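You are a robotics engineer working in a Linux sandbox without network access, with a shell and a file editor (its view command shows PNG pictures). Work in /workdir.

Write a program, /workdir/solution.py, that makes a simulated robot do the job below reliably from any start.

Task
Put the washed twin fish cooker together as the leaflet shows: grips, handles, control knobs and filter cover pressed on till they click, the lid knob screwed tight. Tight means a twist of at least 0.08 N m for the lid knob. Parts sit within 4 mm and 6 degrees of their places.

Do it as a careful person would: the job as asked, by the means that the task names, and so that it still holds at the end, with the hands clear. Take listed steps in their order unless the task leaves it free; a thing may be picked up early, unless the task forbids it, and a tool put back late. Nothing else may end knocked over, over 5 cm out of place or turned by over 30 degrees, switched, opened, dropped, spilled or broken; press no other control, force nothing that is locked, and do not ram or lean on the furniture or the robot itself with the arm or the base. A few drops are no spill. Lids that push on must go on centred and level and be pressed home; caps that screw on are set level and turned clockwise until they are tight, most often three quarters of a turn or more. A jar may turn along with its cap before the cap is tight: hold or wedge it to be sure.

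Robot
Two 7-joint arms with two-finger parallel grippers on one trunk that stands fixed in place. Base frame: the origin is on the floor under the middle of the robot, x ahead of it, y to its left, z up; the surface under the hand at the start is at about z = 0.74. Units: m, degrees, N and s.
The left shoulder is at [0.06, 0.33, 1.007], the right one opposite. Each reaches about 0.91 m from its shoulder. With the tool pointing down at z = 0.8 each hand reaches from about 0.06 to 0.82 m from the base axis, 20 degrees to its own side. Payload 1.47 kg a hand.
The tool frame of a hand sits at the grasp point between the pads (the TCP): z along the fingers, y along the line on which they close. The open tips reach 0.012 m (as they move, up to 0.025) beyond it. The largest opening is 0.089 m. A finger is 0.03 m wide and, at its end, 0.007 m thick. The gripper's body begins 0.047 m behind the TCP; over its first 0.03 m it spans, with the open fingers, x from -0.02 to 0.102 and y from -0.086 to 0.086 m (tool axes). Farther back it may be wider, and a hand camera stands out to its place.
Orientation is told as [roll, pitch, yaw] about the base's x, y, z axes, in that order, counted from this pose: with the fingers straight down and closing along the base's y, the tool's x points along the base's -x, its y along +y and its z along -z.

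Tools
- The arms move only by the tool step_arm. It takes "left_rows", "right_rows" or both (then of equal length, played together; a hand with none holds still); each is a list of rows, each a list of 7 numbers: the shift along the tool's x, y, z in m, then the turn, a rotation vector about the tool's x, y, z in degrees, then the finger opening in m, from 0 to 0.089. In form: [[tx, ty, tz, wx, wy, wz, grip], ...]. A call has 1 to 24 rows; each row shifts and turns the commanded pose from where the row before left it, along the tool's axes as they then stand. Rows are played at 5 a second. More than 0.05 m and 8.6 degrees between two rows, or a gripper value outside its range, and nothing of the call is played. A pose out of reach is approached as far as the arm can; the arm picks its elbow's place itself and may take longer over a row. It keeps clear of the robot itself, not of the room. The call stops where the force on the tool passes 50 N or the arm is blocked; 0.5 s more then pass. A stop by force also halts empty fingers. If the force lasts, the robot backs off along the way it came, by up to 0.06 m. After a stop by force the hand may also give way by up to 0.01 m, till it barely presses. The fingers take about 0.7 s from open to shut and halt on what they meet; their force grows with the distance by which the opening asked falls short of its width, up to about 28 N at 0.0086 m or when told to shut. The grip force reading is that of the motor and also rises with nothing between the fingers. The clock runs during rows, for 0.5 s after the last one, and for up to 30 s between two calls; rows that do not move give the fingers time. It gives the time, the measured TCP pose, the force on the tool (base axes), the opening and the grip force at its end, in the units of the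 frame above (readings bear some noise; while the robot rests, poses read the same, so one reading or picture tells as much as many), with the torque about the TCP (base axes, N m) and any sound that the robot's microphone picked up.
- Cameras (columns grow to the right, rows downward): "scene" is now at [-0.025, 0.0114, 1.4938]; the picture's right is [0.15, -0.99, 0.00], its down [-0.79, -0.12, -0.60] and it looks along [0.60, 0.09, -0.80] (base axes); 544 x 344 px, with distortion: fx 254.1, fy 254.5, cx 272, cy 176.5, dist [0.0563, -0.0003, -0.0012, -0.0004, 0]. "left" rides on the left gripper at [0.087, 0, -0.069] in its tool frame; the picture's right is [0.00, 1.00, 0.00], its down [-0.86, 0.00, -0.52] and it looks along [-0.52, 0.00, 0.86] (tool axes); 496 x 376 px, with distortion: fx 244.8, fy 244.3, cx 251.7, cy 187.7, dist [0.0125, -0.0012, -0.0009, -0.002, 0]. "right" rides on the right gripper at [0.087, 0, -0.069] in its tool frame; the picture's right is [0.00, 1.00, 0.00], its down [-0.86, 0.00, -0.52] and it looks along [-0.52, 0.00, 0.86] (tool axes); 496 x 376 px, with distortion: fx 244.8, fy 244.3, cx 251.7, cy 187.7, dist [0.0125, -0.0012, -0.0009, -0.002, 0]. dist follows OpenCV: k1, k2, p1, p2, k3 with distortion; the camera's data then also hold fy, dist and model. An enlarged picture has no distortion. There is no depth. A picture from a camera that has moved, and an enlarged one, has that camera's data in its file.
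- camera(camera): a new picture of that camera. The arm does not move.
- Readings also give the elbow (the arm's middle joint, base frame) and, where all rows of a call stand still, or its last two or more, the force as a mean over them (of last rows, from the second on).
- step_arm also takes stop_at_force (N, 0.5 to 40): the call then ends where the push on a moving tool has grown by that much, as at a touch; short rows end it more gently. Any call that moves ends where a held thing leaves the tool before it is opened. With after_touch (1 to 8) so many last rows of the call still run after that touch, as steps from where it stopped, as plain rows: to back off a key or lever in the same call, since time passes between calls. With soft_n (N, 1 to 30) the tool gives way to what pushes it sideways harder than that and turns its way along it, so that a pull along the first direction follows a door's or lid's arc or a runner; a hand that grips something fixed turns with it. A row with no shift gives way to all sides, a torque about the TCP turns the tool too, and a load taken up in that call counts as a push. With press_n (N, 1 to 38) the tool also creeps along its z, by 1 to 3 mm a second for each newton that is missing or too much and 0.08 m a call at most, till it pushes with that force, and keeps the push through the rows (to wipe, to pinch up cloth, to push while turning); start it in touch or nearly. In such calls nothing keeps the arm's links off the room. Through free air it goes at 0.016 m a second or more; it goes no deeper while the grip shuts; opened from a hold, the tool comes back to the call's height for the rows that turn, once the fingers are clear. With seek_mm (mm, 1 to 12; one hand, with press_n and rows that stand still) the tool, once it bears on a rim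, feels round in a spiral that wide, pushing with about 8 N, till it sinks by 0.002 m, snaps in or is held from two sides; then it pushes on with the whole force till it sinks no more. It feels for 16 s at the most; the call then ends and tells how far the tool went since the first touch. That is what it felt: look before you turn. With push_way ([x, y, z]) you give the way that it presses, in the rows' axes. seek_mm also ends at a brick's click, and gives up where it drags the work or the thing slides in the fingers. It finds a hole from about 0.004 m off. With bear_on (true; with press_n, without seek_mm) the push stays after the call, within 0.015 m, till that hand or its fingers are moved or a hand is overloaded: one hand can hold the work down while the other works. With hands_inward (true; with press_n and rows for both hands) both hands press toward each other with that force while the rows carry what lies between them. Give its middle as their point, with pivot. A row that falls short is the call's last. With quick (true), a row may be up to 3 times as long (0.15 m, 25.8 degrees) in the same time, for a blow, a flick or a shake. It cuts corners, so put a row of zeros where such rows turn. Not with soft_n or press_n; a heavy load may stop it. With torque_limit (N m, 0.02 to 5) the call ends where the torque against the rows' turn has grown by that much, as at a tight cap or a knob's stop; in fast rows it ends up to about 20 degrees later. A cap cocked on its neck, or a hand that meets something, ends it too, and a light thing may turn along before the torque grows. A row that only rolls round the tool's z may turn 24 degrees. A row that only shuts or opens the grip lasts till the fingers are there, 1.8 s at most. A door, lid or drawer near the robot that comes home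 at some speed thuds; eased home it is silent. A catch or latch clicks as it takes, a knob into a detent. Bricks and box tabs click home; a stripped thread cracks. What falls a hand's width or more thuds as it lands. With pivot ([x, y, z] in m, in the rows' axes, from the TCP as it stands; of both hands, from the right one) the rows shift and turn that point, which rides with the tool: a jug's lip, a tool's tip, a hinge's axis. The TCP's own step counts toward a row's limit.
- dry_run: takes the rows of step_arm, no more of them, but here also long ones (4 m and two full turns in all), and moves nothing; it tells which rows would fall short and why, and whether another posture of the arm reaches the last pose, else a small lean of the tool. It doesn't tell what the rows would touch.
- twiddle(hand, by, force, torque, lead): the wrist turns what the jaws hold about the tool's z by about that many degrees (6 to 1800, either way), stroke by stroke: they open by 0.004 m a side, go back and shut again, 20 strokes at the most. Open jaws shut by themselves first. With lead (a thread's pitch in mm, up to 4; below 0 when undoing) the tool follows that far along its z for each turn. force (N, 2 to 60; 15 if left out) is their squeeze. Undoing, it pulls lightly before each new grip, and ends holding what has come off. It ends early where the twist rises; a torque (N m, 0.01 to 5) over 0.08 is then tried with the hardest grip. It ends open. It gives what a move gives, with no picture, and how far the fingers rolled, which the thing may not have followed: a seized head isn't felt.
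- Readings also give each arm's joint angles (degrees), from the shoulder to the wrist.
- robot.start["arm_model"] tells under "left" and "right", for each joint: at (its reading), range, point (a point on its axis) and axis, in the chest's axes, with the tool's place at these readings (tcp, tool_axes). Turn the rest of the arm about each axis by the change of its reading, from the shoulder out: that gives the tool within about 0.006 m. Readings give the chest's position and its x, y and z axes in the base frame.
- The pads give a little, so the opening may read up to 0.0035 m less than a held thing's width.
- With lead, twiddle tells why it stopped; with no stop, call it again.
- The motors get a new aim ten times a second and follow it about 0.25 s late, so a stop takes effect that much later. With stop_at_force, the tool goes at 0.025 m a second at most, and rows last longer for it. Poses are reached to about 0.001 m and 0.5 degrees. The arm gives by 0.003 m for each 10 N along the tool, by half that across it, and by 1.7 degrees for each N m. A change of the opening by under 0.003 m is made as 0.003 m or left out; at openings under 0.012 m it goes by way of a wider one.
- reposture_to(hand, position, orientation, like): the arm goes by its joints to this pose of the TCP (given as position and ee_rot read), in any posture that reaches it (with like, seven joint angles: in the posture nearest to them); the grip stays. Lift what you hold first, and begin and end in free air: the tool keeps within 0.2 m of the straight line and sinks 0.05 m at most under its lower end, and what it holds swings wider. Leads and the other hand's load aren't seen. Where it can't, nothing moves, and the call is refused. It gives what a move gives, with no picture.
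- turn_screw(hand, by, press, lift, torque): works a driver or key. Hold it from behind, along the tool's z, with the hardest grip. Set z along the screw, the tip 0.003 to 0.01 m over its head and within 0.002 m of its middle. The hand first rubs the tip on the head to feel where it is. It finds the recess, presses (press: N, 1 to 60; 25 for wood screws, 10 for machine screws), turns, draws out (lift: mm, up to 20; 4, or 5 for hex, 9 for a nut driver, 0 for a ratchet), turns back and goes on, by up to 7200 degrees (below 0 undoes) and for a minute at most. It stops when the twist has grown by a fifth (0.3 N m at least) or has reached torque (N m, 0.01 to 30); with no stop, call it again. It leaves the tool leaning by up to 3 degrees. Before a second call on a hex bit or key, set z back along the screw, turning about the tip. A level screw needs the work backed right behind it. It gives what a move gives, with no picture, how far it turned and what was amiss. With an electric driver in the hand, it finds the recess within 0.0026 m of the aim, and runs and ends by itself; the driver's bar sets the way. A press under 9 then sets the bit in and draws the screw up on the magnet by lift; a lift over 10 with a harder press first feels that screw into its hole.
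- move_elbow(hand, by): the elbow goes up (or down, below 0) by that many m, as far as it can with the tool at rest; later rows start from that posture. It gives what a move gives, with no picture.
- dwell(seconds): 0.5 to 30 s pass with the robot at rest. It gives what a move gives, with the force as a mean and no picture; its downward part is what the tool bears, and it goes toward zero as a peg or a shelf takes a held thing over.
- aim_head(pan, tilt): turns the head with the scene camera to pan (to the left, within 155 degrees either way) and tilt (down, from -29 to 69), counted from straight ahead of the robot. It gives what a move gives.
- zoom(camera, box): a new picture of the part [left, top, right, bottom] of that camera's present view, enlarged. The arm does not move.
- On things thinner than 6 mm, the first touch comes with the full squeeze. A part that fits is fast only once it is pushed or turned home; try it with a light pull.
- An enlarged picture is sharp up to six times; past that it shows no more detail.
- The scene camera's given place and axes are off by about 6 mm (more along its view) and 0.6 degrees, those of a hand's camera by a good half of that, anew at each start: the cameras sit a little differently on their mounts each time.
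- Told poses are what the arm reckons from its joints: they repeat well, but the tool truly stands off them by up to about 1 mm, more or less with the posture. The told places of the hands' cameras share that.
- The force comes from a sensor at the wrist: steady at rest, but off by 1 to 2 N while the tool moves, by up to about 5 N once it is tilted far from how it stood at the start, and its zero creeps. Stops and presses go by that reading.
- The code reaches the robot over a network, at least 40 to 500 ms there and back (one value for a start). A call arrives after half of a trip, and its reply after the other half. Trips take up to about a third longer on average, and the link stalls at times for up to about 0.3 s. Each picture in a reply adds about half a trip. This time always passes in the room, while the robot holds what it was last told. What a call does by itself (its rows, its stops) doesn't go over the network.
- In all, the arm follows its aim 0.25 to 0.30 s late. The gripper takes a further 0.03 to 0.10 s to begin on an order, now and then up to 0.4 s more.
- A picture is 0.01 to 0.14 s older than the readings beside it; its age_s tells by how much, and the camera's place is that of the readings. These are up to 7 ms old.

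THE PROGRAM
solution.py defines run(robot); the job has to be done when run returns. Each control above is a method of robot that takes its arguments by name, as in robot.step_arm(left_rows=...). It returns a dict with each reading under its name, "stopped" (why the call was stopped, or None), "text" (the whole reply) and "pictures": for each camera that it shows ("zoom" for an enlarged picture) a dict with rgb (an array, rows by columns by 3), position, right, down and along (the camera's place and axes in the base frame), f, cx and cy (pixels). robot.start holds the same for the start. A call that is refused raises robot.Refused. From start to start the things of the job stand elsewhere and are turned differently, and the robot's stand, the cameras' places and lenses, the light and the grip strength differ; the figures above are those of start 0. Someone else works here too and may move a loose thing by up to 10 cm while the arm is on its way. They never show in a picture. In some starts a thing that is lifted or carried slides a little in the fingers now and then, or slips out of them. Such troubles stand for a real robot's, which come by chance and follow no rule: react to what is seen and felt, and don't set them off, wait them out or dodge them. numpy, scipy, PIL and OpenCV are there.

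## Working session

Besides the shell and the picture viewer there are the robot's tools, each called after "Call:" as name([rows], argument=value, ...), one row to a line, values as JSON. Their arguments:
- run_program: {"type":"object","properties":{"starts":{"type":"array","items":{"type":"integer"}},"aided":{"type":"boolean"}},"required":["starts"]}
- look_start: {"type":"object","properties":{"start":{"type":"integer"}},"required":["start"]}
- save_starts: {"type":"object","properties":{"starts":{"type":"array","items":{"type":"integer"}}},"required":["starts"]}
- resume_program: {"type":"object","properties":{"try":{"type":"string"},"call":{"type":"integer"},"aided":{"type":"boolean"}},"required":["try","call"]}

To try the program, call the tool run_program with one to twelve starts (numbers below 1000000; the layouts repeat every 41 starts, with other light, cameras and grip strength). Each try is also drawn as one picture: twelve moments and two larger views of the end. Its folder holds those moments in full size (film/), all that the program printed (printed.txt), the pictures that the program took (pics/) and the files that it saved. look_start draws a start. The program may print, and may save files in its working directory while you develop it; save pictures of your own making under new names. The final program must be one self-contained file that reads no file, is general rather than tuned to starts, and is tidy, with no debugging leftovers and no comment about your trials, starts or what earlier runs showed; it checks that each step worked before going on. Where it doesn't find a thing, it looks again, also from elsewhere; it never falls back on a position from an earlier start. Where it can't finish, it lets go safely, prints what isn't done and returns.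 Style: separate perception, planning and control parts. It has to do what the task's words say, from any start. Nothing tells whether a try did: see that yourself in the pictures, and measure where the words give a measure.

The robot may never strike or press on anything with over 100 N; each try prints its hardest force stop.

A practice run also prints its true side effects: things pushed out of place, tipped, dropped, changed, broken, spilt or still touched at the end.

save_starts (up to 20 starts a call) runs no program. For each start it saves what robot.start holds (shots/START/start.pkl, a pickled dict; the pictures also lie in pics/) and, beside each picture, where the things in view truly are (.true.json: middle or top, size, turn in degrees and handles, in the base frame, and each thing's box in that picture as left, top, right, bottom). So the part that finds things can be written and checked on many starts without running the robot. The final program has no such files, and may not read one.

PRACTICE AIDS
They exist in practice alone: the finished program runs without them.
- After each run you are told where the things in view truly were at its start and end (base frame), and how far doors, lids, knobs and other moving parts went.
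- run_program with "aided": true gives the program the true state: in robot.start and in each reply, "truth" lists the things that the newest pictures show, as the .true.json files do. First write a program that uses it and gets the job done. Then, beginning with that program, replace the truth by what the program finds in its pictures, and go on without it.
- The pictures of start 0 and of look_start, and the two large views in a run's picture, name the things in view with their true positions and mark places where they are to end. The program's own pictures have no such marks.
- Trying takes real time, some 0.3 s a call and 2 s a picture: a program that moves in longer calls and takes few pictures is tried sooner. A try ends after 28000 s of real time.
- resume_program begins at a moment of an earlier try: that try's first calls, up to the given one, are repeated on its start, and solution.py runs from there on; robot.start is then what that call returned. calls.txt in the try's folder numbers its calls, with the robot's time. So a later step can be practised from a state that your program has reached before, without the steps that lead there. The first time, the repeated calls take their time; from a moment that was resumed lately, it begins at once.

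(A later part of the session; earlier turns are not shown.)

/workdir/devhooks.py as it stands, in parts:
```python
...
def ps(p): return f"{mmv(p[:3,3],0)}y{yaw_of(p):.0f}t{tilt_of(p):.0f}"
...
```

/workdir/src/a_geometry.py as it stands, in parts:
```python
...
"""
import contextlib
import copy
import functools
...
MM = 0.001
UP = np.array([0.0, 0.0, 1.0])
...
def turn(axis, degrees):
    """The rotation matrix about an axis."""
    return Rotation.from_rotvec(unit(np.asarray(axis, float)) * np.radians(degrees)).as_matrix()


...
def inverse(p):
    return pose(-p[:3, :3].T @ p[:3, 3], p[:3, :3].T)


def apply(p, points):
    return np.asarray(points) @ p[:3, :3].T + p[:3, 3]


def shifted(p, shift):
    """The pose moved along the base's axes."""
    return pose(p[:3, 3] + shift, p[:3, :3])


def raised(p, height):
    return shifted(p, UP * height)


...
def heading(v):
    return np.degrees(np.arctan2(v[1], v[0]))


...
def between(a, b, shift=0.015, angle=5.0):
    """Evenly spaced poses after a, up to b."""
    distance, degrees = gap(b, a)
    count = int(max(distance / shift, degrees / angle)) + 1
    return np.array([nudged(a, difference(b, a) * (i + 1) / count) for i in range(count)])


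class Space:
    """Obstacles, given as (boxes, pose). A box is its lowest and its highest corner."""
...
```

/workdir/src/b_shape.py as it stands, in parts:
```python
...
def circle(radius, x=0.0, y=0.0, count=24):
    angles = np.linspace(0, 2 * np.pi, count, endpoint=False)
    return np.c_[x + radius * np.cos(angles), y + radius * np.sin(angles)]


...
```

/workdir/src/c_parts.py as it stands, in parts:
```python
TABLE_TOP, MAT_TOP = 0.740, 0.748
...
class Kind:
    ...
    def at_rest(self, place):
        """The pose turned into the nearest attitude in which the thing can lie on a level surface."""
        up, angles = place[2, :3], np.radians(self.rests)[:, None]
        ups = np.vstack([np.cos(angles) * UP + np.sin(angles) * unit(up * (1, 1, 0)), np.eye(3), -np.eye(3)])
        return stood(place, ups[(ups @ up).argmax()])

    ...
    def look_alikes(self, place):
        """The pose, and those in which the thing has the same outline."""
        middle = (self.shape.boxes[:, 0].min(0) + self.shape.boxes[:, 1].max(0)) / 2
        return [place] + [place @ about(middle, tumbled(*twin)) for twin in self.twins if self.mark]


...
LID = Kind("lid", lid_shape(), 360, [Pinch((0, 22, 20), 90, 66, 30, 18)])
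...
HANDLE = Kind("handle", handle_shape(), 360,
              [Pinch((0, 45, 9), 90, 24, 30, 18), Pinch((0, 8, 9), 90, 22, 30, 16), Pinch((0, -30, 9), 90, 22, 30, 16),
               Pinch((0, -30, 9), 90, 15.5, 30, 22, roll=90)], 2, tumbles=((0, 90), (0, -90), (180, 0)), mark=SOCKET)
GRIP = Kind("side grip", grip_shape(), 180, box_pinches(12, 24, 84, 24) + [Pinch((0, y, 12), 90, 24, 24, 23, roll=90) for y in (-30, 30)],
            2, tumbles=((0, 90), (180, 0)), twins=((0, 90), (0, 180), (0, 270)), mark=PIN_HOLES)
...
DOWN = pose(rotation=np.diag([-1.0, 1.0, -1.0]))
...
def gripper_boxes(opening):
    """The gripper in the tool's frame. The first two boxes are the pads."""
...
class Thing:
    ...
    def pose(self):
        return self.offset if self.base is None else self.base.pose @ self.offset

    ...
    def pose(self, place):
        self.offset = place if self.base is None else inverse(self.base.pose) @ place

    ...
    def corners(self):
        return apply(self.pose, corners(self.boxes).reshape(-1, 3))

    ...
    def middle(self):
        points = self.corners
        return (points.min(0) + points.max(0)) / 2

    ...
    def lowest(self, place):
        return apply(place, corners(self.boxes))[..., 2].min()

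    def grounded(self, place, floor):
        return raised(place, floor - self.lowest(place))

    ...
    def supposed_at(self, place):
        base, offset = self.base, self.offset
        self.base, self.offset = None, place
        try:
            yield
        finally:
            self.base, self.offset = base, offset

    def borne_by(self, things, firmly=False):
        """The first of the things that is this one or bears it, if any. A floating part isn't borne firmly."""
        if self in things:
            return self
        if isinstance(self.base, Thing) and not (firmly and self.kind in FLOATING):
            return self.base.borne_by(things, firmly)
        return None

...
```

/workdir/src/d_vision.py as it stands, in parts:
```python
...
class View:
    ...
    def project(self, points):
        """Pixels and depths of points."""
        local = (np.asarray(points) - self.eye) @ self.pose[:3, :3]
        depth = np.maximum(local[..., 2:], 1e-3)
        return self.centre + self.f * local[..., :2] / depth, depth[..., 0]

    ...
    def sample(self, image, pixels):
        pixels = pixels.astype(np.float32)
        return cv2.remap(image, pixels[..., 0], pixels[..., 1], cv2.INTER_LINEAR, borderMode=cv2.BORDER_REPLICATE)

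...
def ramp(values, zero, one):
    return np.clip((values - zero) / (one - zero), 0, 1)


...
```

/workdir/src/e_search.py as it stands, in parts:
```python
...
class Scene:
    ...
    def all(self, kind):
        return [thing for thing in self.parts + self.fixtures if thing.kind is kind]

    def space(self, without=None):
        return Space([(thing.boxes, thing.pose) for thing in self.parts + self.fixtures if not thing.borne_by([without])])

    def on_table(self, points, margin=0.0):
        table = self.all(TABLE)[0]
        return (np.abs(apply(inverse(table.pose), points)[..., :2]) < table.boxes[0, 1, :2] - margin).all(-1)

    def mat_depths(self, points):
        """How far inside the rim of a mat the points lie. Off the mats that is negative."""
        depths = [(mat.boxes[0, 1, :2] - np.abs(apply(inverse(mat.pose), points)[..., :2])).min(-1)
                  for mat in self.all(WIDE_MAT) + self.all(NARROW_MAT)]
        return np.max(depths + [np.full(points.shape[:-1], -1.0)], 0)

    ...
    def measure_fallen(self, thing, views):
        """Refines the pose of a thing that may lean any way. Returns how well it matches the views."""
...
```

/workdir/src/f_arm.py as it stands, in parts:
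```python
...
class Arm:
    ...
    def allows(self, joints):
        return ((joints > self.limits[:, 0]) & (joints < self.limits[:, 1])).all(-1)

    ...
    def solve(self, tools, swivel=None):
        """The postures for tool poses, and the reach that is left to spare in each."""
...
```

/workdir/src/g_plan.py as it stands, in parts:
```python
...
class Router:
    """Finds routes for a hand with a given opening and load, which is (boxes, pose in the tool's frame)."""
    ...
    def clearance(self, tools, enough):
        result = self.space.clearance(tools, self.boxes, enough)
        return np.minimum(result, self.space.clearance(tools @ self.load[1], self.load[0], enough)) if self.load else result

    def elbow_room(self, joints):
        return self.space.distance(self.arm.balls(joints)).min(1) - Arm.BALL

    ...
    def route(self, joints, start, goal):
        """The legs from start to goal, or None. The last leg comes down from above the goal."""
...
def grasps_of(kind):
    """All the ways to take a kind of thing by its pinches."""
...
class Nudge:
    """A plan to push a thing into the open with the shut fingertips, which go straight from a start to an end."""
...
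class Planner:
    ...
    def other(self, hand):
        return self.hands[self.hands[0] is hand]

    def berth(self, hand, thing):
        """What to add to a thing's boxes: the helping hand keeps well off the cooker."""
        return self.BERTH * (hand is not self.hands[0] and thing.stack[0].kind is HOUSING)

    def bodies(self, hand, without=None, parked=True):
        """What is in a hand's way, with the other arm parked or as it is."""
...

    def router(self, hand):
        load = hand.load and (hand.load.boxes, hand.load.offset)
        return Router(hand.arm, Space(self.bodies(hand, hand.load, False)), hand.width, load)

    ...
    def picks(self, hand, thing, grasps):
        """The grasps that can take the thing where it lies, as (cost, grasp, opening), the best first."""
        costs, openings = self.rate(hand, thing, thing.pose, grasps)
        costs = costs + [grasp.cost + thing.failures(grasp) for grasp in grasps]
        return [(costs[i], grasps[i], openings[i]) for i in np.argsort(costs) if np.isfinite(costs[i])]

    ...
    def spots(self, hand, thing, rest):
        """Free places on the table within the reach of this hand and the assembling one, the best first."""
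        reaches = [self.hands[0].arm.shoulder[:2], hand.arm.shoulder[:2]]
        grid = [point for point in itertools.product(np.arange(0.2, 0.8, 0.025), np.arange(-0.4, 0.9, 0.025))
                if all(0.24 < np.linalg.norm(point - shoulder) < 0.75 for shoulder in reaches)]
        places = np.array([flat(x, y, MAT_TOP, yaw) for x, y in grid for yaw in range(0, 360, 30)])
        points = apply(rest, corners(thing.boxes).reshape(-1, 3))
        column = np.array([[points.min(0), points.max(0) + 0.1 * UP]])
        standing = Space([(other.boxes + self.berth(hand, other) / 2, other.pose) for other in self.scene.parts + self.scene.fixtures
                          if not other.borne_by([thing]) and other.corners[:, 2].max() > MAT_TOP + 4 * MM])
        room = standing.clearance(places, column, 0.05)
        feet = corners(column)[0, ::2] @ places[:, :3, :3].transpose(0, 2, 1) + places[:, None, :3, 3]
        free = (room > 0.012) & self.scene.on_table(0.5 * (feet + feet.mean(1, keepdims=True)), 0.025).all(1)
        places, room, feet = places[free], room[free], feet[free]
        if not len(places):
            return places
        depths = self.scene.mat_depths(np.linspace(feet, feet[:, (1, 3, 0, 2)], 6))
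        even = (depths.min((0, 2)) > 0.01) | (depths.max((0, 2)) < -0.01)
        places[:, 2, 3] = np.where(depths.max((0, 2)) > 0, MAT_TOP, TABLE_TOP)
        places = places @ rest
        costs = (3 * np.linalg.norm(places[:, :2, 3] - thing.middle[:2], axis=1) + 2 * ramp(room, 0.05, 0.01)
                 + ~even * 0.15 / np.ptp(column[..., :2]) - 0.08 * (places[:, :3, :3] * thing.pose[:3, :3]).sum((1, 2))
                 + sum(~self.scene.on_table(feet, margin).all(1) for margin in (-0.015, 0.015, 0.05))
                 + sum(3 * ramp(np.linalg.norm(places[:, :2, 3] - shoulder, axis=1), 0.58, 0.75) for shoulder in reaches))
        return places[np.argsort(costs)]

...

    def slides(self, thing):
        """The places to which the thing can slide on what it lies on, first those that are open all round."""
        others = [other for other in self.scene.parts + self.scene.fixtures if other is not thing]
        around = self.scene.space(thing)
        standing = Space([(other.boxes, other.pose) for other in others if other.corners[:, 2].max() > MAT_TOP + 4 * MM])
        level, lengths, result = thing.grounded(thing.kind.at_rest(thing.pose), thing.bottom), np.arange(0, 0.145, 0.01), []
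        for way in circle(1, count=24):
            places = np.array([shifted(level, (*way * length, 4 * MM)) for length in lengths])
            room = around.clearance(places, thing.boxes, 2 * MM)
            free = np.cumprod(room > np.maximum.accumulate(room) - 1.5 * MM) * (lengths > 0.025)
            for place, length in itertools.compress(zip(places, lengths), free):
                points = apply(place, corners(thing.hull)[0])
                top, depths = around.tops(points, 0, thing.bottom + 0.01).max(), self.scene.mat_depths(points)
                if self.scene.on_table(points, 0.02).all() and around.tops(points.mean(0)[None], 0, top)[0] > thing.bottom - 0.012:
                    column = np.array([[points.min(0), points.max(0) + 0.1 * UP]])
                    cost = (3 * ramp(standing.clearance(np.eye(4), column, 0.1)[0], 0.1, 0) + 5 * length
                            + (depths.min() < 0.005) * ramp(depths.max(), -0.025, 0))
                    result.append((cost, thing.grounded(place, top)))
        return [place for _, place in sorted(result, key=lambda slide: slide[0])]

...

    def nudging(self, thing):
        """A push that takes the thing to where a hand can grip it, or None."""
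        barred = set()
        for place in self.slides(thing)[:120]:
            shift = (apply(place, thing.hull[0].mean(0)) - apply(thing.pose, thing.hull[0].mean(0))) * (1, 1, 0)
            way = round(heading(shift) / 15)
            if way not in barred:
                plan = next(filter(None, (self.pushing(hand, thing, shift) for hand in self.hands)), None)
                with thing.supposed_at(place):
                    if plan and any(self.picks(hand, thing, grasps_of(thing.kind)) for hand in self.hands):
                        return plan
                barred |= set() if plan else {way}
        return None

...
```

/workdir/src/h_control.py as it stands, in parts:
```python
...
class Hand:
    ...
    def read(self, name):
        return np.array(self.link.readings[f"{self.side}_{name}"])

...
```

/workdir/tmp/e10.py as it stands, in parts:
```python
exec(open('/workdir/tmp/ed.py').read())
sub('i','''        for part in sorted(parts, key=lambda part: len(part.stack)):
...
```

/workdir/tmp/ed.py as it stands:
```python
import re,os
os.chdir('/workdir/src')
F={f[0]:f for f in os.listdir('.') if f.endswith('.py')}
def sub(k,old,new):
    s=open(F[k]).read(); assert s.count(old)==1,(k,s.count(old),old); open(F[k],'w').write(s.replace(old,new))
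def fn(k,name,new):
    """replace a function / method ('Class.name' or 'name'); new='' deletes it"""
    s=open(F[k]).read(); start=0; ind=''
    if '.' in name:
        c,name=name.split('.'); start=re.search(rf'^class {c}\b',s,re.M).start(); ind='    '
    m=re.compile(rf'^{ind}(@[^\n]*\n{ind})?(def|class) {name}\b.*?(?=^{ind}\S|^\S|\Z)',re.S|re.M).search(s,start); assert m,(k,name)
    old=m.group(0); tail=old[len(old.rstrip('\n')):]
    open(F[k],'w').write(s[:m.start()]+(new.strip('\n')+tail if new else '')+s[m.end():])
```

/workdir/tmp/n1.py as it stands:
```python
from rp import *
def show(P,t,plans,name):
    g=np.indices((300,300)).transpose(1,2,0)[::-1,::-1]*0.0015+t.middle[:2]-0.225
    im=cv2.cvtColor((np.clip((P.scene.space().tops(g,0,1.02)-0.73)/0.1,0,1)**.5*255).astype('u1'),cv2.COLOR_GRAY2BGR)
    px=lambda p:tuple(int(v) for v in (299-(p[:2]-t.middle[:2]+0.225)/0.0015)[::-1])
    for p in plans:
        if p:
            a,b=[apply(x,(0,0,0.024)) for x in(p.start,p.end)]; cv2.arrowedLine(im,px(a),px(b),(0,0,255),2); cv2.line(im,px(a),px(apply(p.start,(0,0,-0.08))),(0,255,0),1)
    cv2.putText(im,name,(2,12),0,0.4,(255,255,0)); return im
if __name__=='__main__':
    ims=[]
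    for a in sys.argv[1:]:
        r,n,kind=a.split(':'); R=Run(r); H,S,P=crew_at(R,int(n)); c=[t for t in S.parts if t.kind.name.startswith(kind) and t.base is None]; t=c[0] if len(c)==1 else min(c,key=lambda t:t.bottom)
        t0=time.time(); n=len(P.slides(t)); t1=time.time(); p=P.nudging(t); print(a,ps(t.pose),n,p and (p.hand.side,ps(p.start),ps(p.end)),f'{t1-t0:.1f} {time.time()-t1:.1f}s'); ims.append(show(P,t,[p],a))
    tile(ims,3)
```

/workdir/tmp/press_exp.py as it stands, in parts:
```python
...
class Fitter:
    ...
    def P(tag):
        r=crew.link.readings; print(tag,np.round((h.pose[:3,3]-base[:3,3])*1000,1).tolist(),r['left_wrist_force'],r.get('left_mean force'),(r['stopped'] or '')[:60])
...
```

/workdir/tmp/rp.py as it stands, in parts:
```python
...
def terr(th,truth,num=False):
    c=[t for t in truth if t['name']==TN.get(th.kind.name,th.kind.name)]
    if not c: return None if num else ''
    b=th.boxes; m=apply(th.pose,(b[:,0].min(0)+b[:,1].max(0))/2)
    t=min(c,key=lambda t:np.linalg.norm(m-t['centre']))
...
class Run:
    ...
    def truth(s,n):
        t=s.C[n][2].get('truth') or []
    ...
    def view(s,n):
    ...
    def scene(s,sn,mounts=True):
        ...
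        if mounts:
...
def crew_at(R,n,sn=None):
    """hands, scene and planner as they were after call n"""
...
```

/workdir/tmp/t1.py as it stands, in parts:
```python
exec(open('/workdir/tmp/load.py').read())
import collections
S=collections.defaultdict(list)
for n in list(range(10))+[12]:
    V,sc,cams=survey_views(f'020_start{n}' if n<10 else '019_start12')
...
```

View /workdir/tmp/m.png

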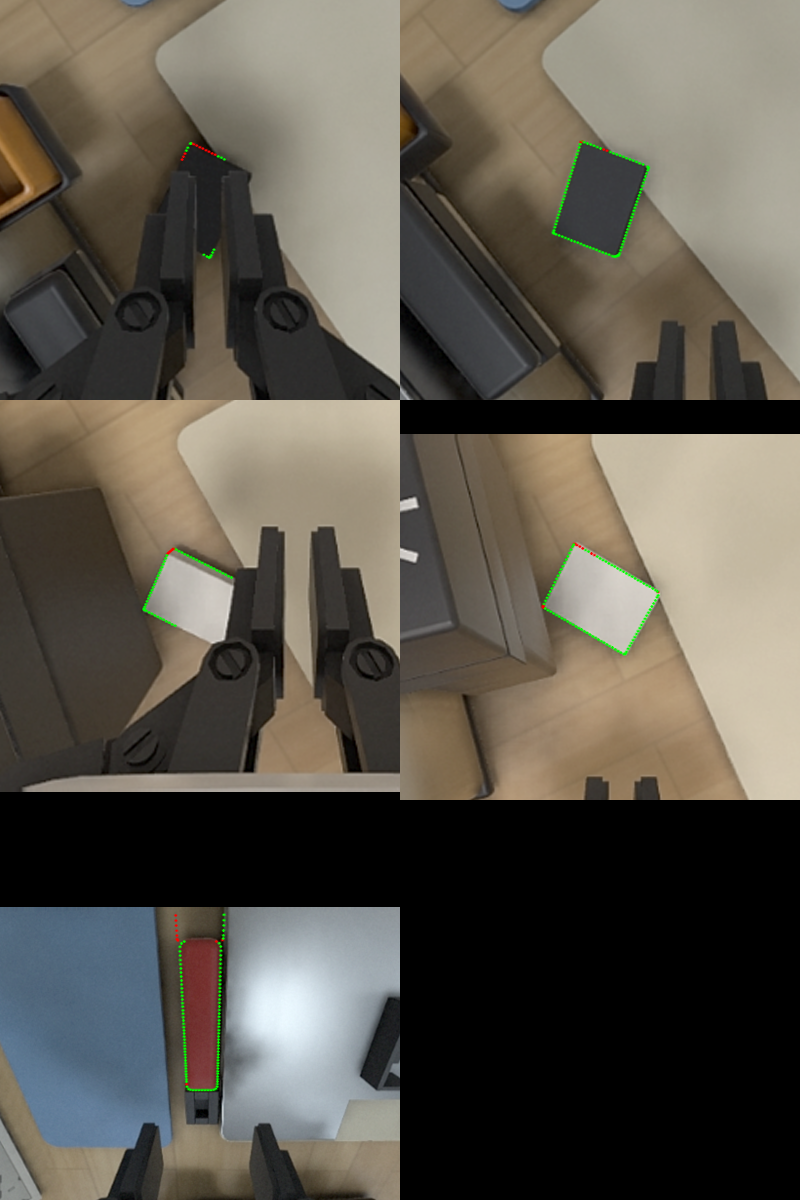

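```bash
cd /workdir && cat > tmp/e1.py <<'EOF'
exec(open('/workdir/tmp/ed.py').read())
fn('g','Planner.slides','''
    def slides(self, thing):
        """How the thing can slide on what it lies on, as (heading, length, place), first to where it is open all round."""
        around, standing, result = self.scene.space(thing), self.standing_things(self.hands[0], thing), []
        level, lengths = thing.grounded(thing.kind.at_rest(thing.pose), thing.bottom + 4 * MM), np.arange(0, 0.145, 0.01)
        for yaw in max(heading(level[:, 0]), heading(level[:, 1])) + np.arange(0, 360, 15):
            places = np.array([shifted(level, length * turn(UP, yaw)[:, 0]) for length in lengths])
            room = around.clearance(places, thing.boxes, 2 * MM)
            free = np.cumprod(room > np.maximum.accumulate(room) - 1.5 * MM) * (lengths > 0.025)
            for place, length in itertools.compress(zip(places, lengths), free):
                points = apply(place, corners(thing.hull)[0])
                tops = around.tops(np.vstack([points, points.mean(0)]), 0, thing.bottom + 0.01)
                depths, column = self.scene.mat_depths(points), np.array([[points.min(0), points.max(0) + 0.1 * UP]])
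                if self.scene.on_table(points, 0.02).all() and tops.min() > thing.bottom - 0.012:
                    cost = (3 * ramp(standing.clearance(np.eye(4), column, 0.1)[0], 0.1, 0) + 5 * length
                            + (depths.min() < 5 * MM) * ramp(depths.max(), -0.025, 0))
                    result.append((cost, yaw, length, thing.grounded(place, min(tops.max(), thing.bottom + 0.01))))
        return [slide for _, *slide in sorted(result, key=lambda slide: slide[0])]
''')
fn('g','Planner.pushing','''
    def pushing(self, hand, thing, yaw, length):
        """A way for a hand to push the thing that far along a heading, or None."""
        way, boxes, itself = turn(UP, yaw)[:, 0], gripper_boxes(0), Space([(thing.boxes, thing.pose)])
        router = Router(hand.arm, Space(self.bodies(hand, thing)), 0)
        leans = [turn((*axis, 0), lean) for lean in (0, 20, 40) for axis in circle(1, count=8 if lean else 1)]
        for lean, rise, spin in itertools.product(leans, (3 * MM, 0.011), (90, 270, 0, 180)):
            tool = pose(rotation=turn(UP, yaw) @ lean @ turn(UP, spin)) @ DOWN
            tips = apply(tool, corners(boxes[:2]).reshape(-1, 3))
            tool = shifted(tool, (*thing.middle[:2], thing.bottom + rise) - tips[tips[:, 2] < tips[:, 2].min() + MM].mean(0))
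            line = np.array([shifted(tool, -back * way) for back in np.arange(0, np.ptp(thing.boxes) + 0.03, 2 * MM)])
            gaps = itself.clearance(line, boxes, 6 * MM)
            if gaps.min() > -3 * MM or gaps[-1] < 3 * MM:
                continue
            start = line[np.flatnonzero(gaps < 3 * MM)[-1] + 1]
            end = shifted(start, (length + 4 * MM) * way)
            way_in = between(raised(start, self.HOVER), start)
            path = np.array([raised(start, self.HOVER), *way_in, *between(start, end, 0.01), raised(end, self.HOVER)])
            joints, slacks = hand.arm.solve(path)
            if (min(router.clearance(path, 3 * MM).min(), itself.clearance(way_in, boxes, 3 * MM).min()) > 2 * MM
                    and hand.arm.allows(joints).all() and slacks.min() > 0.01 and np.abs(joints[:, 6]).max() < 150
                    and router.elbow_room(joints).min() > Router.ELBOW_MARGIN
                    and router.route(hand.arm.solve(hand.home)[0][0], hand.home, path[0])):
                return Nudge(hand, start, end)
        return None
''')
fn('g','Planner.nudging','''
    def nudging(self, thing):
        """A push that takes the thing to where a hand can grip it, or None."""
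        tries = collections.Counter()
        for yaw, length, place in self.slides(thing):
            tries[yaw] += 1
            plan = tries[yaw] < 5 and next(filter(None, (self.pushing(hand, thing, yaw, length) for hand in self.hands)), None)
            with thing.supposed_at(place):
                if plan and any(self.picks(hand, thing, grasps_of(thing.kind)) for hand in self.hands):
                    return plan
        return None
''')
sub('g','''        standing = Space([(other.boxes + self.berth(hand, other) / 2, other.pose) for other in self.scene.parts + self.scene.fixtures
                          if not other.borne_by([thing]) and other.corners[:, 2].max() > MAT_TOP + 4 * MM])
        room = standing.clearance(places, column, 0.05)
''','''        room = self.standing_things(hand, thing).clearance(places, column, 0.05)
''')
sub('g','''    def router(self, hand):
''','''    def standing_things(self, hand, without):
        """What rises over the mats."""
        return Space([(thing.boxes + self.berth(hand, thing) / 2, thing.pose) for thing in self.scene.parts + self.scene.fixtures
                      if not thing.borne_by([without]) and thing.corners[:, 2].max() > MAT_TOP + 4 * MM])

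    def router(self, hand):
''')
sub('a','import contextlib\n','import collections\nimport contextlib\n')
EOF
python tmp/e1.py; cd tmp; OMP_NUM_THREADS=1 python n1.py 038_start140:710:charcoal 038_start166:617:grease 038_start135:864:handle; cat /tmp/pt.txt | tail -2
```

```text
038_start140:710:charcoal (571 -17 745)y-60t8 201 ('left', '(591 -5 775)y-60t140', '(466 -76 775)y-60t140') 0.1 25.0s
038_start166:617:grease (568 87 743)y-147t10 79 ('left', '(614 85 777)y-101t160', '(473 113 777)y-101t160') 0.0 0.6s
038_start135:864:handle (662 -162 740)y-179t0 28 None 0.0 8.3s
58 l l l l l l l rs+l l rs+l rs+l rs+l l rs+l rs+l rs+l rs+l
60 l ls+NOSKIM+l l+NOSKIM l l ls+l l rs+l l l l l l rs+l rs+l rs+l+DETOUR rs+l
```

View /workdir/tmp/m.png

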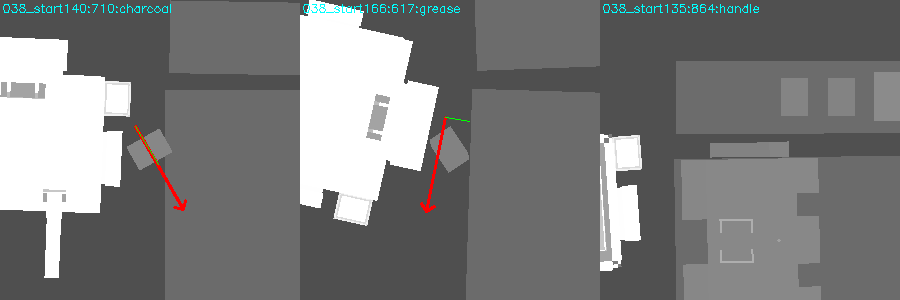

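```bash
cd /workdir/tmp; cat > n2.py <<'EOF'
from n1 import *
R=Run('038_start135'); H,S,P=crew_at(R,864); t=min(S.all(HANDLE),key=lambda t:t.bottom)
for yaw,length,place in P.slides(t)[:14]:
    with t.supposed_at(place): k=[len(P.picks(h,t,grasps_of(t.kind))) for h in H]
    print(round(yaw),round(length,2),ps(place),k,[bool(P.pushing(h,t,yaw,length)) for h in H])
print(ps(S.all(LID)[0].pose)); print(np.round(LID.shape.boxes.reshape(-1,6)*1e3)); print(np.round(HANDLE.shape.boxes.reshape(-1,6)*1e3))
EOF
OMP_NUM_THREADS=1 python n2.py
```

```text
76 0.03 (669 -133 740)y-179t0 [0, 0] [False, False]
-74 0.03 (670 -191 740)y-179t0 [0, 0] [False, False]
76 0.04 (671 -123 740)y-179t0 [0, 12] [False, False]
-74 0.04 (672 -201 740)y-179t0 [0, 14] [False, False]
91 0.03 (661 -132 740)y-179t0 [0, 0] [False, True]
-89 0.03 (662 -192 740)y-179t0 [0, 0] [True, True]
91 0.04 (661 -122 740)y-179t0 [0, 0] [False, True]
-89 0.04 (662 -202 740)y-179t0 [0, 0] [True, True]
91 0.05 (661 -112 740)y-179t0 [0, 0] [False, True]
-89 0.05 (662 -212 740)y-179t0 [0, 0] [True, True]
91 0.06 (661 -102 740)y-179t0 [0, 0] [False, True]
-89 0.06 (662 -222 740)y-179t0 [0, 0] [True, True]
91 0.07 (661 -92 740)y-179t0 [0, 0] [False, True]
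-89 0.07 (662 -232 740)y-179t0 [0, 0] [True, True]
(525 -165 748)y1t0
[[-123.  -70.    7.  123.   66.   10.]
 [ -36. -103.    7.   36.  -70.   10.]
 [-100.  -60.    0.  100.   60.    7.]
 [-123. -103.    7.  -70.  -70.   10.]
 [-123.   66.    7.  -34.  103.   10.]
 [ -33.   -3.   10.  -30.   47.   29.]
 [ -33.   -3.   10.  -12.    0.   29.]
 [ -33.   44.   10.  -12.   47.   29.]
 [  70. -103.    7.  123.  -70.   10.]
 [  34.   66.    7.  123.  103.   10.]
 [  30.   -3.   10.   33.   47.   29.]
 [  12.   -3.   10.   33.    0.   29.]
 [  12.   44.   10.   33.   47.   29.]
 [  -3.  -43.   10.    3.  -41.   22.]
 [  -2.  -44.   10.    2.  -40.   22.]
 [  -1.  -44.   10.    1.  -39.   22.]]
[[-12.  31.   0.  12.  60.  18.]
 [-11. -59.   1.  11.  31.  16.]]
```

```bash
cd /workdir && cat > tmp/e1.py <<'EOF'
exec(open('/workdir/tmp/ed.py').read())
fn('g','Planner.slides','''
    def slides(self, thing):
        """How the thing can slide on what it lies on, as (heading, length, place), first to where it is open all round."""
        around, standing, result = self.scene.space(thing), self.standing_things(self.hands[0], thing), []
        floor = max(around.tops(thing.middle[None], 0, thing.bottom + 4 * MM)[0].clip(None, thing.bottom + 8 * MM), TABLE_TOP)
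        level, lengths = thing.grounded(thing.kind.at_rest(thing.pose), floor), np.arange(0, 0.15, 0.01)
        for yaw in heading(level[:, np.abs(level[2, :3]).argmin()]) + np.arange(0, 360, 15):
            places = np.array([shifted(level, length * turn(UP, yaw)[:, 0]) for length in lengths])
            points = np.array([apply(place, corners(thing.hull)[0]) for place in places])
            depths = self.scene.mat_depths(points)
            room = np.minimum(standing.clearance(places + 0.004 * (pose(UP) - np.eye(4)), thing.boxes, 2 * MM),
                              np.where(floor < MAT_TOP - MM, -depths.max(1), 1))
            borne = around.tops(points, 0, floor + 0.01).min(1) > floor - 0.01
            free = np.cumprod((room > np.maximum.accumulate(room) - 1.5 * MM) & borne)
            for i in np.flatnonzero(free * self.scene.on_table(points, 0.02).all(1))[3::2]:
                column = np.array([[points[i].min(0), points[i].max(0) + 0.1 * UP]])
                cost = (3 * ramp(standing.clearance(np.eye(4), column, 0.1)[0], 0.1, 0) + 5 * lengths[i]
                        + (depths[i].min() < 5 * MM) * ramp(depths[i].max(), -0.025, 0))
                result.append((cost, yaw, lengths[i], places[i]))
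        return [slide for _, *slide in sorted(result, key=lambda slide: slide[0])]
''')
fn('g','Planner.pushing','''
    def pushing(self, hand, thing, yaw, length, floor):
        """A way for a hand to push the thing that far along a heading, on a floor at that height, or None."""
        way, boxes, itself = turn(UP, yaw)[:, 0], gripper_boxes(0), Space([(thing.boxes, thing.pose)])
        lying = Space([(thing.boxes, thing.grounded(thing.kind.at_rest(thing.pose), floor))])
        router = Router(hand.arm, Space(self.bodies(hand, thing)), 0)
        leans = [turn((*axis, 0), lean) for lean in (0, 20, 40) for axis in circle(1, count=8 if lean else 1)]
        for lean, rise, spin in itertools.product(leans, (3 * MM, 0.011), (90, 270, 0, 180)):
            tool = pose(rotation=turn(UP, yaw) @ lean @ turn(UP, spin)) @ DOWN
            tips = apply(tool, corners(boxes[:2]).reshape(-1, 3))
            tool = shifted(tool, (*thing.middle[:2], floor + rise) - tips[tips[:, 2] < tips[:, 2].min() + MM].mean(0))
            line = np.array([shifted(tool, -back * way) for back in np.arange(0, np.ptp(thing.boxes) + 0.03, 2 * MM)])
            gaps = itself.clearance(line, boxes, 6 * MM)
            if max(gaps.min(), lying.clearance(line, boxes, 0).min()) > -3 * MM or gaps[-1] < 3 * MM:
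                continue
            start = line[np.flatnonzero(gaps < 3 * MM)[-1] + 1]
            end = shifted(start, (length + 4 * MM) * way)
            way_in = between(raised(start, self.HOVER), start)
            path = np.array([raised(start, self.HOVER), *way_in, *between(start, end, 0.01), raised(end, self.HOVER)])
            joints, slacks = hand.arm.solve(path)
            if (min(router.clearance(path, 3 * MM).min(), itself.clearance(way_in, boxes, 3 * MM).min()) > 2 * MM
                    and hand.arm.allows(joints).all() and slacks.min() > 0.01 and np.abs(joints[:, 6]).max() < 150
                    and router.elbow_room(joints).min() > Router.ELBOW_MARGIN
                    and router.route(hand.arm.solve(hand.home)[0][0], hand.home, path[0])):
                return Nudge(hand, start, end)
        return None
''')
fn('g','Planner.nudging','''
    def nudging(self, thing):
        """A push that takes the thing to where a hand can grip it, or None."""
        barred = []
        for yaw, length, place in self.slides(thing):
            with thing.supposed_at(place):
                if barred.count(yaw) > 2 or not any(self.picks(hand, thing, grasps_of(thing.kind)) for hand in self.hands):
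                    continue
            for hand in self.hands:
                if plan := self.pushing(hand, thing, yaw, length, thing.lowest(place)):
                    return plan
            barred.append(yaw)
        return None
''')
sub('a','import collections\n','')
EOF
python tmp/e1.py; cd tmp; OMP_NUM_THREADS=1 python n1.py 038_start140:710:charcoal 038_start166:617:grease 038_start135:864:handle
```

```text
038_start140:710:charcoal (571 -17 745)y-60t8 38 None 0.0 8.5s
038_start166:617:grease (568 87 743)y-147t10 6 None 0.0 1.2s
038_start135:864:handle (662 -162 740)y-179t0 14 None 0.0 3.7s
```

View /workdir/tmp/m.png

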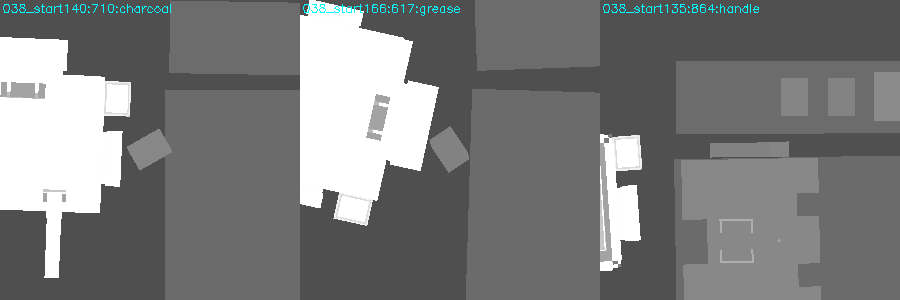

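```bash
cd /workdir && sed -i 's/lying.clearance(line, boxes, 0)/lying.clearance(line, boxes, MM)/' src/g_plan.py; cd tmp; OMP_NUM_THREADS=1 python n1.py 038_start140:710:charcoal 038_start166:617:grease 038_start135:864:handle
```

```text
038_start140:710:charcoal (571 -17 745)y-60t8 38 ('left', '(616 -23 771)y-105t160', '(506 7 771)y-105t160') 0.0 2.5s
038_start166:617:grease (568 87 743)y-147t10 6 ('left', '(618 84 771)y-101t160', '(487 110 771)y-101t160') 0.0 0.5s
038_start135:864:handle (662 -162 740)y-179t0 14 ('right', '(663 -234 779)y-89t160', '(662 -140 779)y-89t160') 0.0 2.1s
```

View /workdir/tmp/m.png

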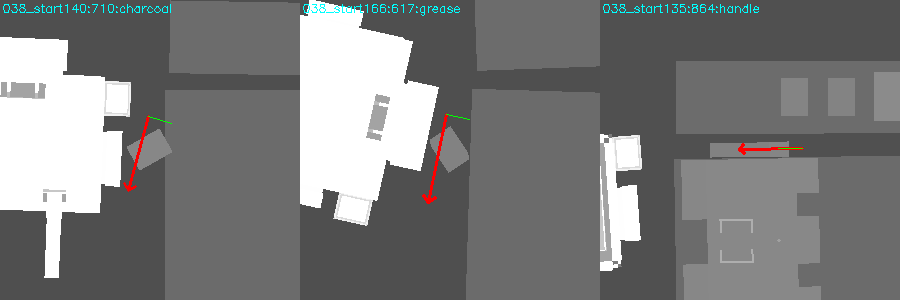

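```bash
cd /workdir/tmp; python tr.py 038_start139 150 700 'STEP|SETBACK|STRESS|twins|plan|HUNT|landed|gripped' | cut -c1-170
```

```text
154  twins 3 (379 400 740)y152t2 -> (379 400 740)y152t2 ERR(-211 11 -90)y59t2/0
154  HUNT .16 side grip .01 (379 400 740)y152t2 ERR(-211 11 -90)y59t2/0 16s
185  twins 4 (428 94 742)y119t0 -> (428 94 742)y119t0 ERR(0 -1 1)y2t0/90
185  HUNT .6 side grip .72 (428 94 742)y119t0 ERR(0 -1 1)y2t0/90 64s
199  twins 3 (428 94 743)y119t0 -> (428 94 743)y119t0 ERR(0 -1 2)y2t0/90
199  HUNT .03 side grip .69 (428 94 743)y119t0 ERR(0 -1 2)y2t0/90 18s
216  twins 4 (428 94 743)y119t0 -> (428 94 743)y119t0 ERR(0 -1 2)y2t0/90
216  plan left FINAL hold (1 0 22)y180t175 tilt 5 open 89/84 to (604 109 830)y-87t0 .4s
224  gripped 84.0 28.2 [-.4, .6, -.4]
235  landed False (-5.1 2.7 22.8)[-.1 -.4 -.2]
251  landed False (-4.7 4.2 23.6)[-.1 -.2 .3]
261  landed False (-5.7 4.3 22.6)[0 0 -.3]
271  landed False (-6.4 .2 22.5)[-.6 -.5 -.6]
271 SETBACK the side grip doesn't go in
300  twins 3 (429 95 741)y119t1 -> (429 95 741)y119t1 ERR(1 -1 1)y0t1/90
300  HUNT .16 side grip .67 (429 95 741)y119t1 ERR(1 -1 1)y0t1/90 36s
315  twins 3 (428 94 742)y119t0 -> (428 94 742)y119t0 ERR(0 -1 2)y0t0/90
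315  HUNT .03 side grip .72 (428 94 742)y119t0 ERR(0 -1 2)y0t0/90 29s
331  twins 4 (428 94 742)y119t0 -> (428 94 742)y119t0 ERR(0 -1 2)y0t0/90
331  plan left FINAL hold (1 0 22)y180t175 tilt 5 open 89/84 to (602 112 830)y-88t0 1.9s
339  gripped 84.0 27.9 [-.4, .3, -.6]
352  landed False (-5.4 -4.6 24.4)[.2 -.1 -.5]
370  landed False (-4.9 3.3 22.5)[-.2 -.3 -.5]
379  landed False (-5.2 4.4 22.6)[-.1 -.3 -.5]
388  landed False (-5.4 1.1 23.3)[-.3 .4 -.3]
388 SETBACK the side grip doesn't go in
416  twins 3 (430 94 741)y119t2 -> (430 94 741)y119t2 ERR(1 0 1)y0t2/90
416  HUNT .16 side grip .66 (430 94 741)y119t2 ERR(1 0 1)y0t2/90 43s
431  twins 3 (429 94 741)y119t2 -> (429 94 741)y119t2 ERR(1 0 1)y0t2/90
431  HUNT .03 side grip .75 (429 94 741)y119t2 ERR(1 0 1)y0t2/90 31s
447  twins 4 (429 94 741)y119t2 -> (429 94 741)y119t2 ERR(1 0 1)y0t2/90
447  plan left FINAL hold (0 0 24)y180t180 tilt 2 open 89/84 to (600 114 830)y-88t0 1.7s
456  gripped 84.0 27.6 [-.2, .1, -.6]
458 STRESS side grip (513 96 886)y-165t0
460 SETBACK stress: the held thing left the tool
480  twins 3 (545 42 754)y-169t13 -> (545 42 754)y-169t13 ERR(0 0 3)y-79t13/93
480  HUNT .16 side grip .64 (545 42 754)y-169t13 ERR(0 0 3)y-79t13/93 18s
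495  twins 3 (545 43 754)y-169t13 -> (534 43 766)y74t96 ERR(0 0 1)y-16t96/93
495  HUNT .03 side grip .72 (534 43 766)y74t96 ERR(0 0 1)y-16t96/93 22s
510  twins 4 (534 43 766)y74t96 -> (534 43 766)y74t96 ERR(0 0 1)y-16t96/93
510  plan left pass hold (20 37 12)y110t90 tilt 10 open 46/24 to (480 0 1077)y120t68 8.0s
516  twins 1 (535 42 765)y96t91 -> (535 42 765)y96t91 ERR(0 -1 2)y6t91/93
516  HUNT .12 side grip .80 (535 42 765)y96t91 ERR(0 -1 2)y6t91/93 35s
520  gripped 23.9 27.5 [.1, .1, -.5]
535  gripped 23.9 27.9 [-2.3, -.7, 3.7]
548  plan left FINAL hold (0 0 18)y180t180 tilt 0 open 89/84 to (600 115 830)y-88t0 3.5s
558  gripped 84.0 27.4 [.1, .1, -.5]
566  landed True (-.8 -1.0 2.9)[-.2 .2 0]
578 STEP 3 pot real 1914s
578  plan left FINAL hold (0 95 98)y180t155 tilt 25 open 36/14 to (616 255 768)y92t0 1.1s
586  gripped 13.9 28.0 [0, -.3, -.3]
587 SETBACK the left hand was the held thing left the tool; the commanded pose is now the measured one
603  HUNT .16 pot .91 (526 768 747)y178t0 ERR(1 0 -1)y0t0/0 31s
617  HUNT .03 pot .91 (526 768 747)y178t0 ERR(1 0 -1)y0t0/0 18s
617  plan left FINAL hold (0 95 98)y180t155 tilt 25 open 36/14 to (616 255 768)y92t0 .5s
626  gripped 13.9 28.4 [0, -.7, -.2]
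636  landed True (-2.4 -.7 6.1)[1.8 .7 .2]
643 STEP 4 heater real 2142s
643  plan left FINAL hold (0 88 122)y180t180 tilt 0 open 70/48 to (660 257 772)y-88t0 2.6s
651  gripped 48.0 27.8 [-.6, -.1, .1]
658  landed True (.3 .7 .5)[0 .2 .1]
680 STEP 5 red knob real 2208s
680  plan left FINAL hold (0 -2 30)y90t175 tilt 5 open 52/30 to (747 297 900)y-89t0 .7s
690  gripped 30.1 27.9 [-.1, 0, .3]
691 STRESS red knob (313 891 770)y-23t0
693 SETBACK stress: the held thing left the tool
```

```bash
cd /workdir; sed -n '/^def grip_shape/,/^def /p;/^def mark_shape/,/^def /p;/^def handle_shape/,/^def /p' src/c_parts.py; sed -n '/^class Edges/,/^def doubt/p' src/d_vision.py; cd tmp; OMP_NUM_THREADS=1 python u4.py 038_start139 216 side
```

```text
def mark_shape(z, shade, *outlines):
    """Marks on a thing's top or, at height 0, holes in its underside."""
    s = Shape(0.7)
    for outline in outlines:
        s.paint(outline, z, shade, UP if z else -UP)
    return s


def knob_shape(colour):
def grip_shape():
    s = Shape(2)
    s.block(-11.5, 11.5, -41.7, 41.7, 0, 14, 0.3, shade=1)
    s.block(-11.5, 11.5, -41.7, 41.7, 14, 23.4, 3, shade=1, foot=False)
    s.tint(DARK, (-5, 5), (-34, -17, 0, 17, 34), 18)
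    return s


def handle_shape():
def handle_shape():
    s = Shape(2)
    s.block(-11.7, 11.7, 30.6, 60.2, 0, 17.7, 1.2, shade=1)
    s.block(-10.8, 10.8, -59, 30.6, 1.2, 16.4, 3)
    s.tint(DARK, (-5, 5), (38, 45, 52), 14)
    s.tint(RED, (-4, 4), (-50, -33, -15, 2, 20), 13)
    return s


def filter_shape(colour):
class Edges:
    """The edge points of a thing that a view should show."""

    def __init__(self, thing, view, others):
        self.thing, self.view, place = thing, view, thing.pose
        rows, points, across, shades = showing_edges(thing.kind.shape, apply(inverse(place), view.eye))
        keep = view.shows(apply(place, points), [other for other in others if other is not thing])
        self.local, self.along, self.across, self.shades = points[keep], rows[keep, 3:6], across[keep], shades[keep]

    def measure(self, reach):
        """Looks across each point for the picture's edge, within the reach.

        Returns the points, their gradients, the edges' offsets and how much each is to be trusted.
        """
        view, place = self.view, self.thing.pose
        points = apply(place, self.local)
        pixels, depths = view.project(points)
        along, outward = (view.project(apply(place, self.local + 1e-4 * way))[0] - pixels
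                          for way in (self.along, self.across))
        along = unit(along)
        normals = along[:, ::-1] * (1, -1)
        normals *= np.sign(dot(normals, outward))
        scale = view.f / depths
        reaches = np.clip(reach * scale, 1.6, 40)[:, None]
        steps = np.arange(-np.ceil(reaches.max()) - 2, np.ceil(reaches.max()) + 3)
        line = pixels[:, None] + steps[:, None] * normals[:, None]
        colours = np.array([view.sample(view.smooth, line + k * along[:, None]) for k in (-1.5, 0, 1.5)])
        before, on, after = colours - colours.mean(3, keepdims=True) * (self.shades == SHINY)[:, None, None]
        profile = (before + on + after) / 3
        slope, askew = (profile[:, 2:] - profile[:, :-2]) / 2, (after - before)[:, 1:-1] / 3
        strength = np.sqrt((slope ** 2).mean(2))
        straight = ramp(np.sqrt((askew ** 2).mean(2)) / (strength + 1e-3), 0.8, 0.35)[:, 1:-1]
        strength *= np.where(slope.mean(2) * self.shades[:, None] < -0.3 * strength, 0.2, 1.0)
        left, middle, right, steps = strength[:, :-2], strength[:, 1:-1], strength[:, 2:], steps[2:-2]
        near = steps / reaches
        merit = np.sqrt(middle) * np.exp(-0.7 * near ** 2) * straight
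        merit *= (middle >= left) & (middle > right) & (np.abs(near) <= 1)
        best = (np.arange(len(merit)), merit.argmax(1))
        bend = np.minimum(left[best] - 2 * middle[best] + right[best], -1e-6)
        offsets = steps[best[1]] + np.clip((left[best] - right[best]) / (2 * bend), -0.5, 0.5)
        trust = (merit[best] > 0) * straight[best] * ramp(middle[best], 0.8, 3.5)
        trust *= ramp((offsets / reaches[:, 0]) ** 2, 1, 0) ** 2
        noise = 3 * np.hypot(0.5, 0.3 * MM * scale)
        return points, view.gradient(pixels, normals) / (depths * noise)[:, None], offsets / noise, trust


def doubt(across, up, tilt, spin):
(428 94 743)y119t0 ERR(-0.1 -1.0 2.4)y2.0t0/90 [204, 208, 212, 216]
(428 94 743)y119t0 0.0 [0, 0, 0, 0]
(434 84 754)y125t90 0.0 [0, 0, 0, 0]
(428 94 766)y-61t180 -0.76 [96, 96, 96, 96]
(422 104 754)y-55t90 -0.16 [96, 0, 0, 0]
```

View /workdir/tmp/m.png

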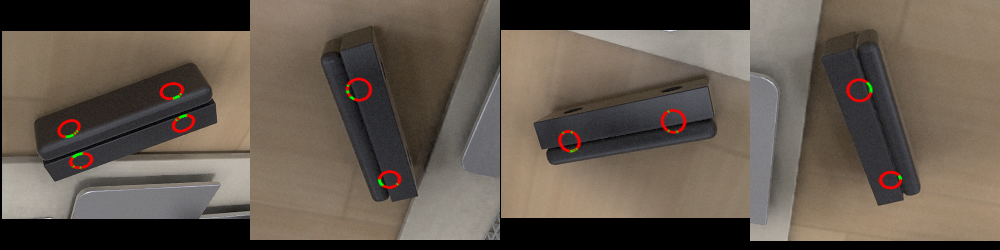

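```bash
cd /workdir; sed -n '/def paint/,/def tint/p' src/*.py; sed -n '/^def showing_edges/,/^class /p' src/d_vision.py; sed -n '/def facing_out/,/^$/p' src/f_arm.py; cat tmp/u3.py | head -30
```

```text
    def paint(self, outline, z, shade, face=UP):
        """The border of a mark on a level face."""
        for a, b in zip(outline, np.roll(outline, -1, 0)):
            out = unit(np.array([b[1] - a[1], a[0] - b[0], 0.0]))
            self.line([*a, z], [*b, z], unit(face + 0.05 * out), face, 0.0, shade, True)

    def tube(self, points, diameter, bend, shade=0):
        """The straight runs of a tube whose runs follow the axes."""
        for a, b in itertools.pairwise(np.array(points, float)):
            along = unit(b - a)
            u = np.roll(np.abs(along), 1)
            v = np.cross(along, u)
            for face_a, face_b in ((u, v), (v, -u), (-u, -v), (-v, u)):
                self.line(a + bend * along, b - bend * along, face_a, face_b, diameter / 2, shade)
            self.solid(*np.c_[np.minimum(a, b) - 0.35 * diameter, np.maximum(a, b) + 0.35 * diameter].ravel())

    def tint(self, colour, xs, ys, z):
def showing_edges(shape, eye):
    """The edge points that show from an eye in the shape's frame: rows, places, outward directions, shades."""
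    to_eye = unit(eye - shape.rows[:, :3])
    along, a, b = ((shape.rows[:, i:i + 3] * to_eye).sum(1) for i in (3, 6, 9))
    shown = ((a > 0) != (b > 0)) | ((shape.rows[:, 14] > 0) & (np.minimum(a, b) > 0.15))
    shown &= np.abs(along) < 0.97
    rows, inner = shape.rows[shown], (np.minimum(a, b) > 0)[shown, None]
    face_a, face_b = rows[:, 6:9], rows[:, 9:12]
    across = unit(np.cross(rows[:, 3:6], to_eye[shown]))
    across *= np.sign(dot(across, face_a + np.where(inner, -face_b, face_b)))
    points = rows[:, :3] + rows[:, 12:13] * np.where(inner, unit(face_a + face_b), across)
    shades = np.where((inner & (dot(face_a, face_b) < 0.9))[:, 0], 0, rows[:, 13])
    unrounded = rows[:, :3] + 1.42 * rows[:, 12:13] * unit(face_a + face_b)
    keep = ~hidden(unrounded + 0.4 * MM * across, eye, shape.boxes, 0.3 * MM)
    return rows[keep], points[keep], across[keep], shades[keep]


class Edges:
    def facing_out(self, position, lean=0.0, spin=0.0):
        """The tool leaning outward at a position. Without spin its camera is on the far side."""
        rotation = turn(UP, heading(position - self.shoulder)) @ turn((0, 1, 0), -lean) @ turn(UP, 180 - spin)
        return pose(position, rotation) @ DOWN

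from rp import *
for run in sorted(glob.glob('/workdir/runs/033_*')):
    R=Run(run.split('/')[-1])
    for l in R.looks:
        if not l[0].startswith('hunt') or not l[2]: continue
        name=l[0][5:]; S=R.scene(l[3]); V=[R.view(n) for n,_,_ in l[2]]; Z=[v for v in V if not v.whole]
        if not Z: continue
        t=min(S.all(KINDS[name]),key=lambda t:np.linalg.norm(Z[0].project(t.middle)[0]-Z[0].size/2))
        B=best_views(t,V,4); o=[p for p in S.parts if p is not t]
        print(run[-3:],l[1],name,len(B),terr(t,R.truth(l[1])),[(round(tilt_of(p)),round(float(mark_evidence(Thing(t.kind.mark,p),B,o)),2)) for p in t.kind.look_alikes(t.pose)])
```

```bash
cd /workdir/tmp; cat > u5.py <<'EOF'
from rp import *
R=Run('038_start139')
for n in (216,331,510):
    tag,_,vs,sn=[l for l in R.looks if l[1]<=n and 'twins' in l[0]][-1]; S=R.scene(sn); V=[R.view(v[0]) for v in vs]
    t=[t for t in S.all(GRIP) if t.base is None][0]
    if n<500: t.pose=t.kind.look_alikes(t.pose)[1]
    print(S.measure_fallen(t,V),ps(t.pose),terr(t,R.truth(n)))
    sx=np.sign(t.pose[2,0])
    for v in V:
        zs=np.arange(10,19,0.5); P=np.array([[(11.5*sx,y,z) for y in np.arange(-30,30,2)] for z in zs])*MM
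        print(' ',np.round(apply(inverse(t.pose),v.eye)*1e3),v.sample(v.rgb,v.project(apply(t.pose,P))[0]).mean((1,2)).round().astype(int).tolist())
EOF
OMP_NUM_THREADS=1 python u5.py
```

```text
0.6727300945473171 (434 84 752)y-56t91 ERR(-0.1 -0.5 -0.2)y6.7t91/90
  [-129.    1.  139.] [27, 28, 27, 27, 26, 27, 29, 40, 21, 4, 5, 4, 21, 37, 28, 26, 24, 24]
  [-157.  -87.  -15.] [23, 23, 23, 23, 24, 25, 27, 26, 14, 8, 10, 13, 15, 17, 19, 21, 24, 25]
  [-170.   50.  -30.] [27, 26, 25, 26, 27, 30, 28, 5, 7, 12, 16, 19, 21, 20, 22, 22, 22, 24]
  [-158.   88.   32.] [27, 27, 26, 27, 27, 28, 29, 31, 20, 19, 13, 17, 20, 21, 24, 26, 27, 27]
0.6620483515504735 (434 84 752)y-57t91 ERR(0.5 -0.7 -0.1)y3.6t91/90
  [-128.    2.  139.] [29, 29, 29, 28, 29, 29, 29, 42, 25, 4, 5, 3, 18, 40, 30, 27, 26, 26]
  [-156.  -87.  -16.] [27, 27, 28, 28, 28, 29, 30, 31, 19, 9, 12, 15, 19, 21, 23, 25, 28, 29]
  [-169.   53.  -30.] [25, 25, 24, 23, 24, 27, 27, 6, 5, 10, 14, 17, 19, 18, 20, 20, 20, 22]
  [-158.   88.   31.] [22, 22, 22, 23, 22, 23, 24, 24, 16, 12, 9, 13, 16, 18, 20, 21, 22, 22]
0.6151430116298858 (534 42 765)y70t97 ERR(-0.8 -0.4 0.4)y-20.4t97/93
  [168. -57. -15.] [19, 19, 19, 19, 19, 18, 15, 4, 7, 13, 19, 24, 27, 26, 21, 21, 20, 19]
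  [251.  16.  40.] [20, 20, 20, 21, 20, 21, 20, 16, 13, 15, 12, 19, 28, 30, 29, 27, 22, 22]
  [135. 119.   1.] [28, 28, 27, 27, 27, 26, 22, 15, 8, 11, 18, 26, 36, 43, 37, 31, 28, 25]
  [ 205.   22. -134.] [22, 23, 23, 22, 22, 23, 24, 17, 21, 24, 29, 33, 29, 24, 23, 23, 23, 24]
```

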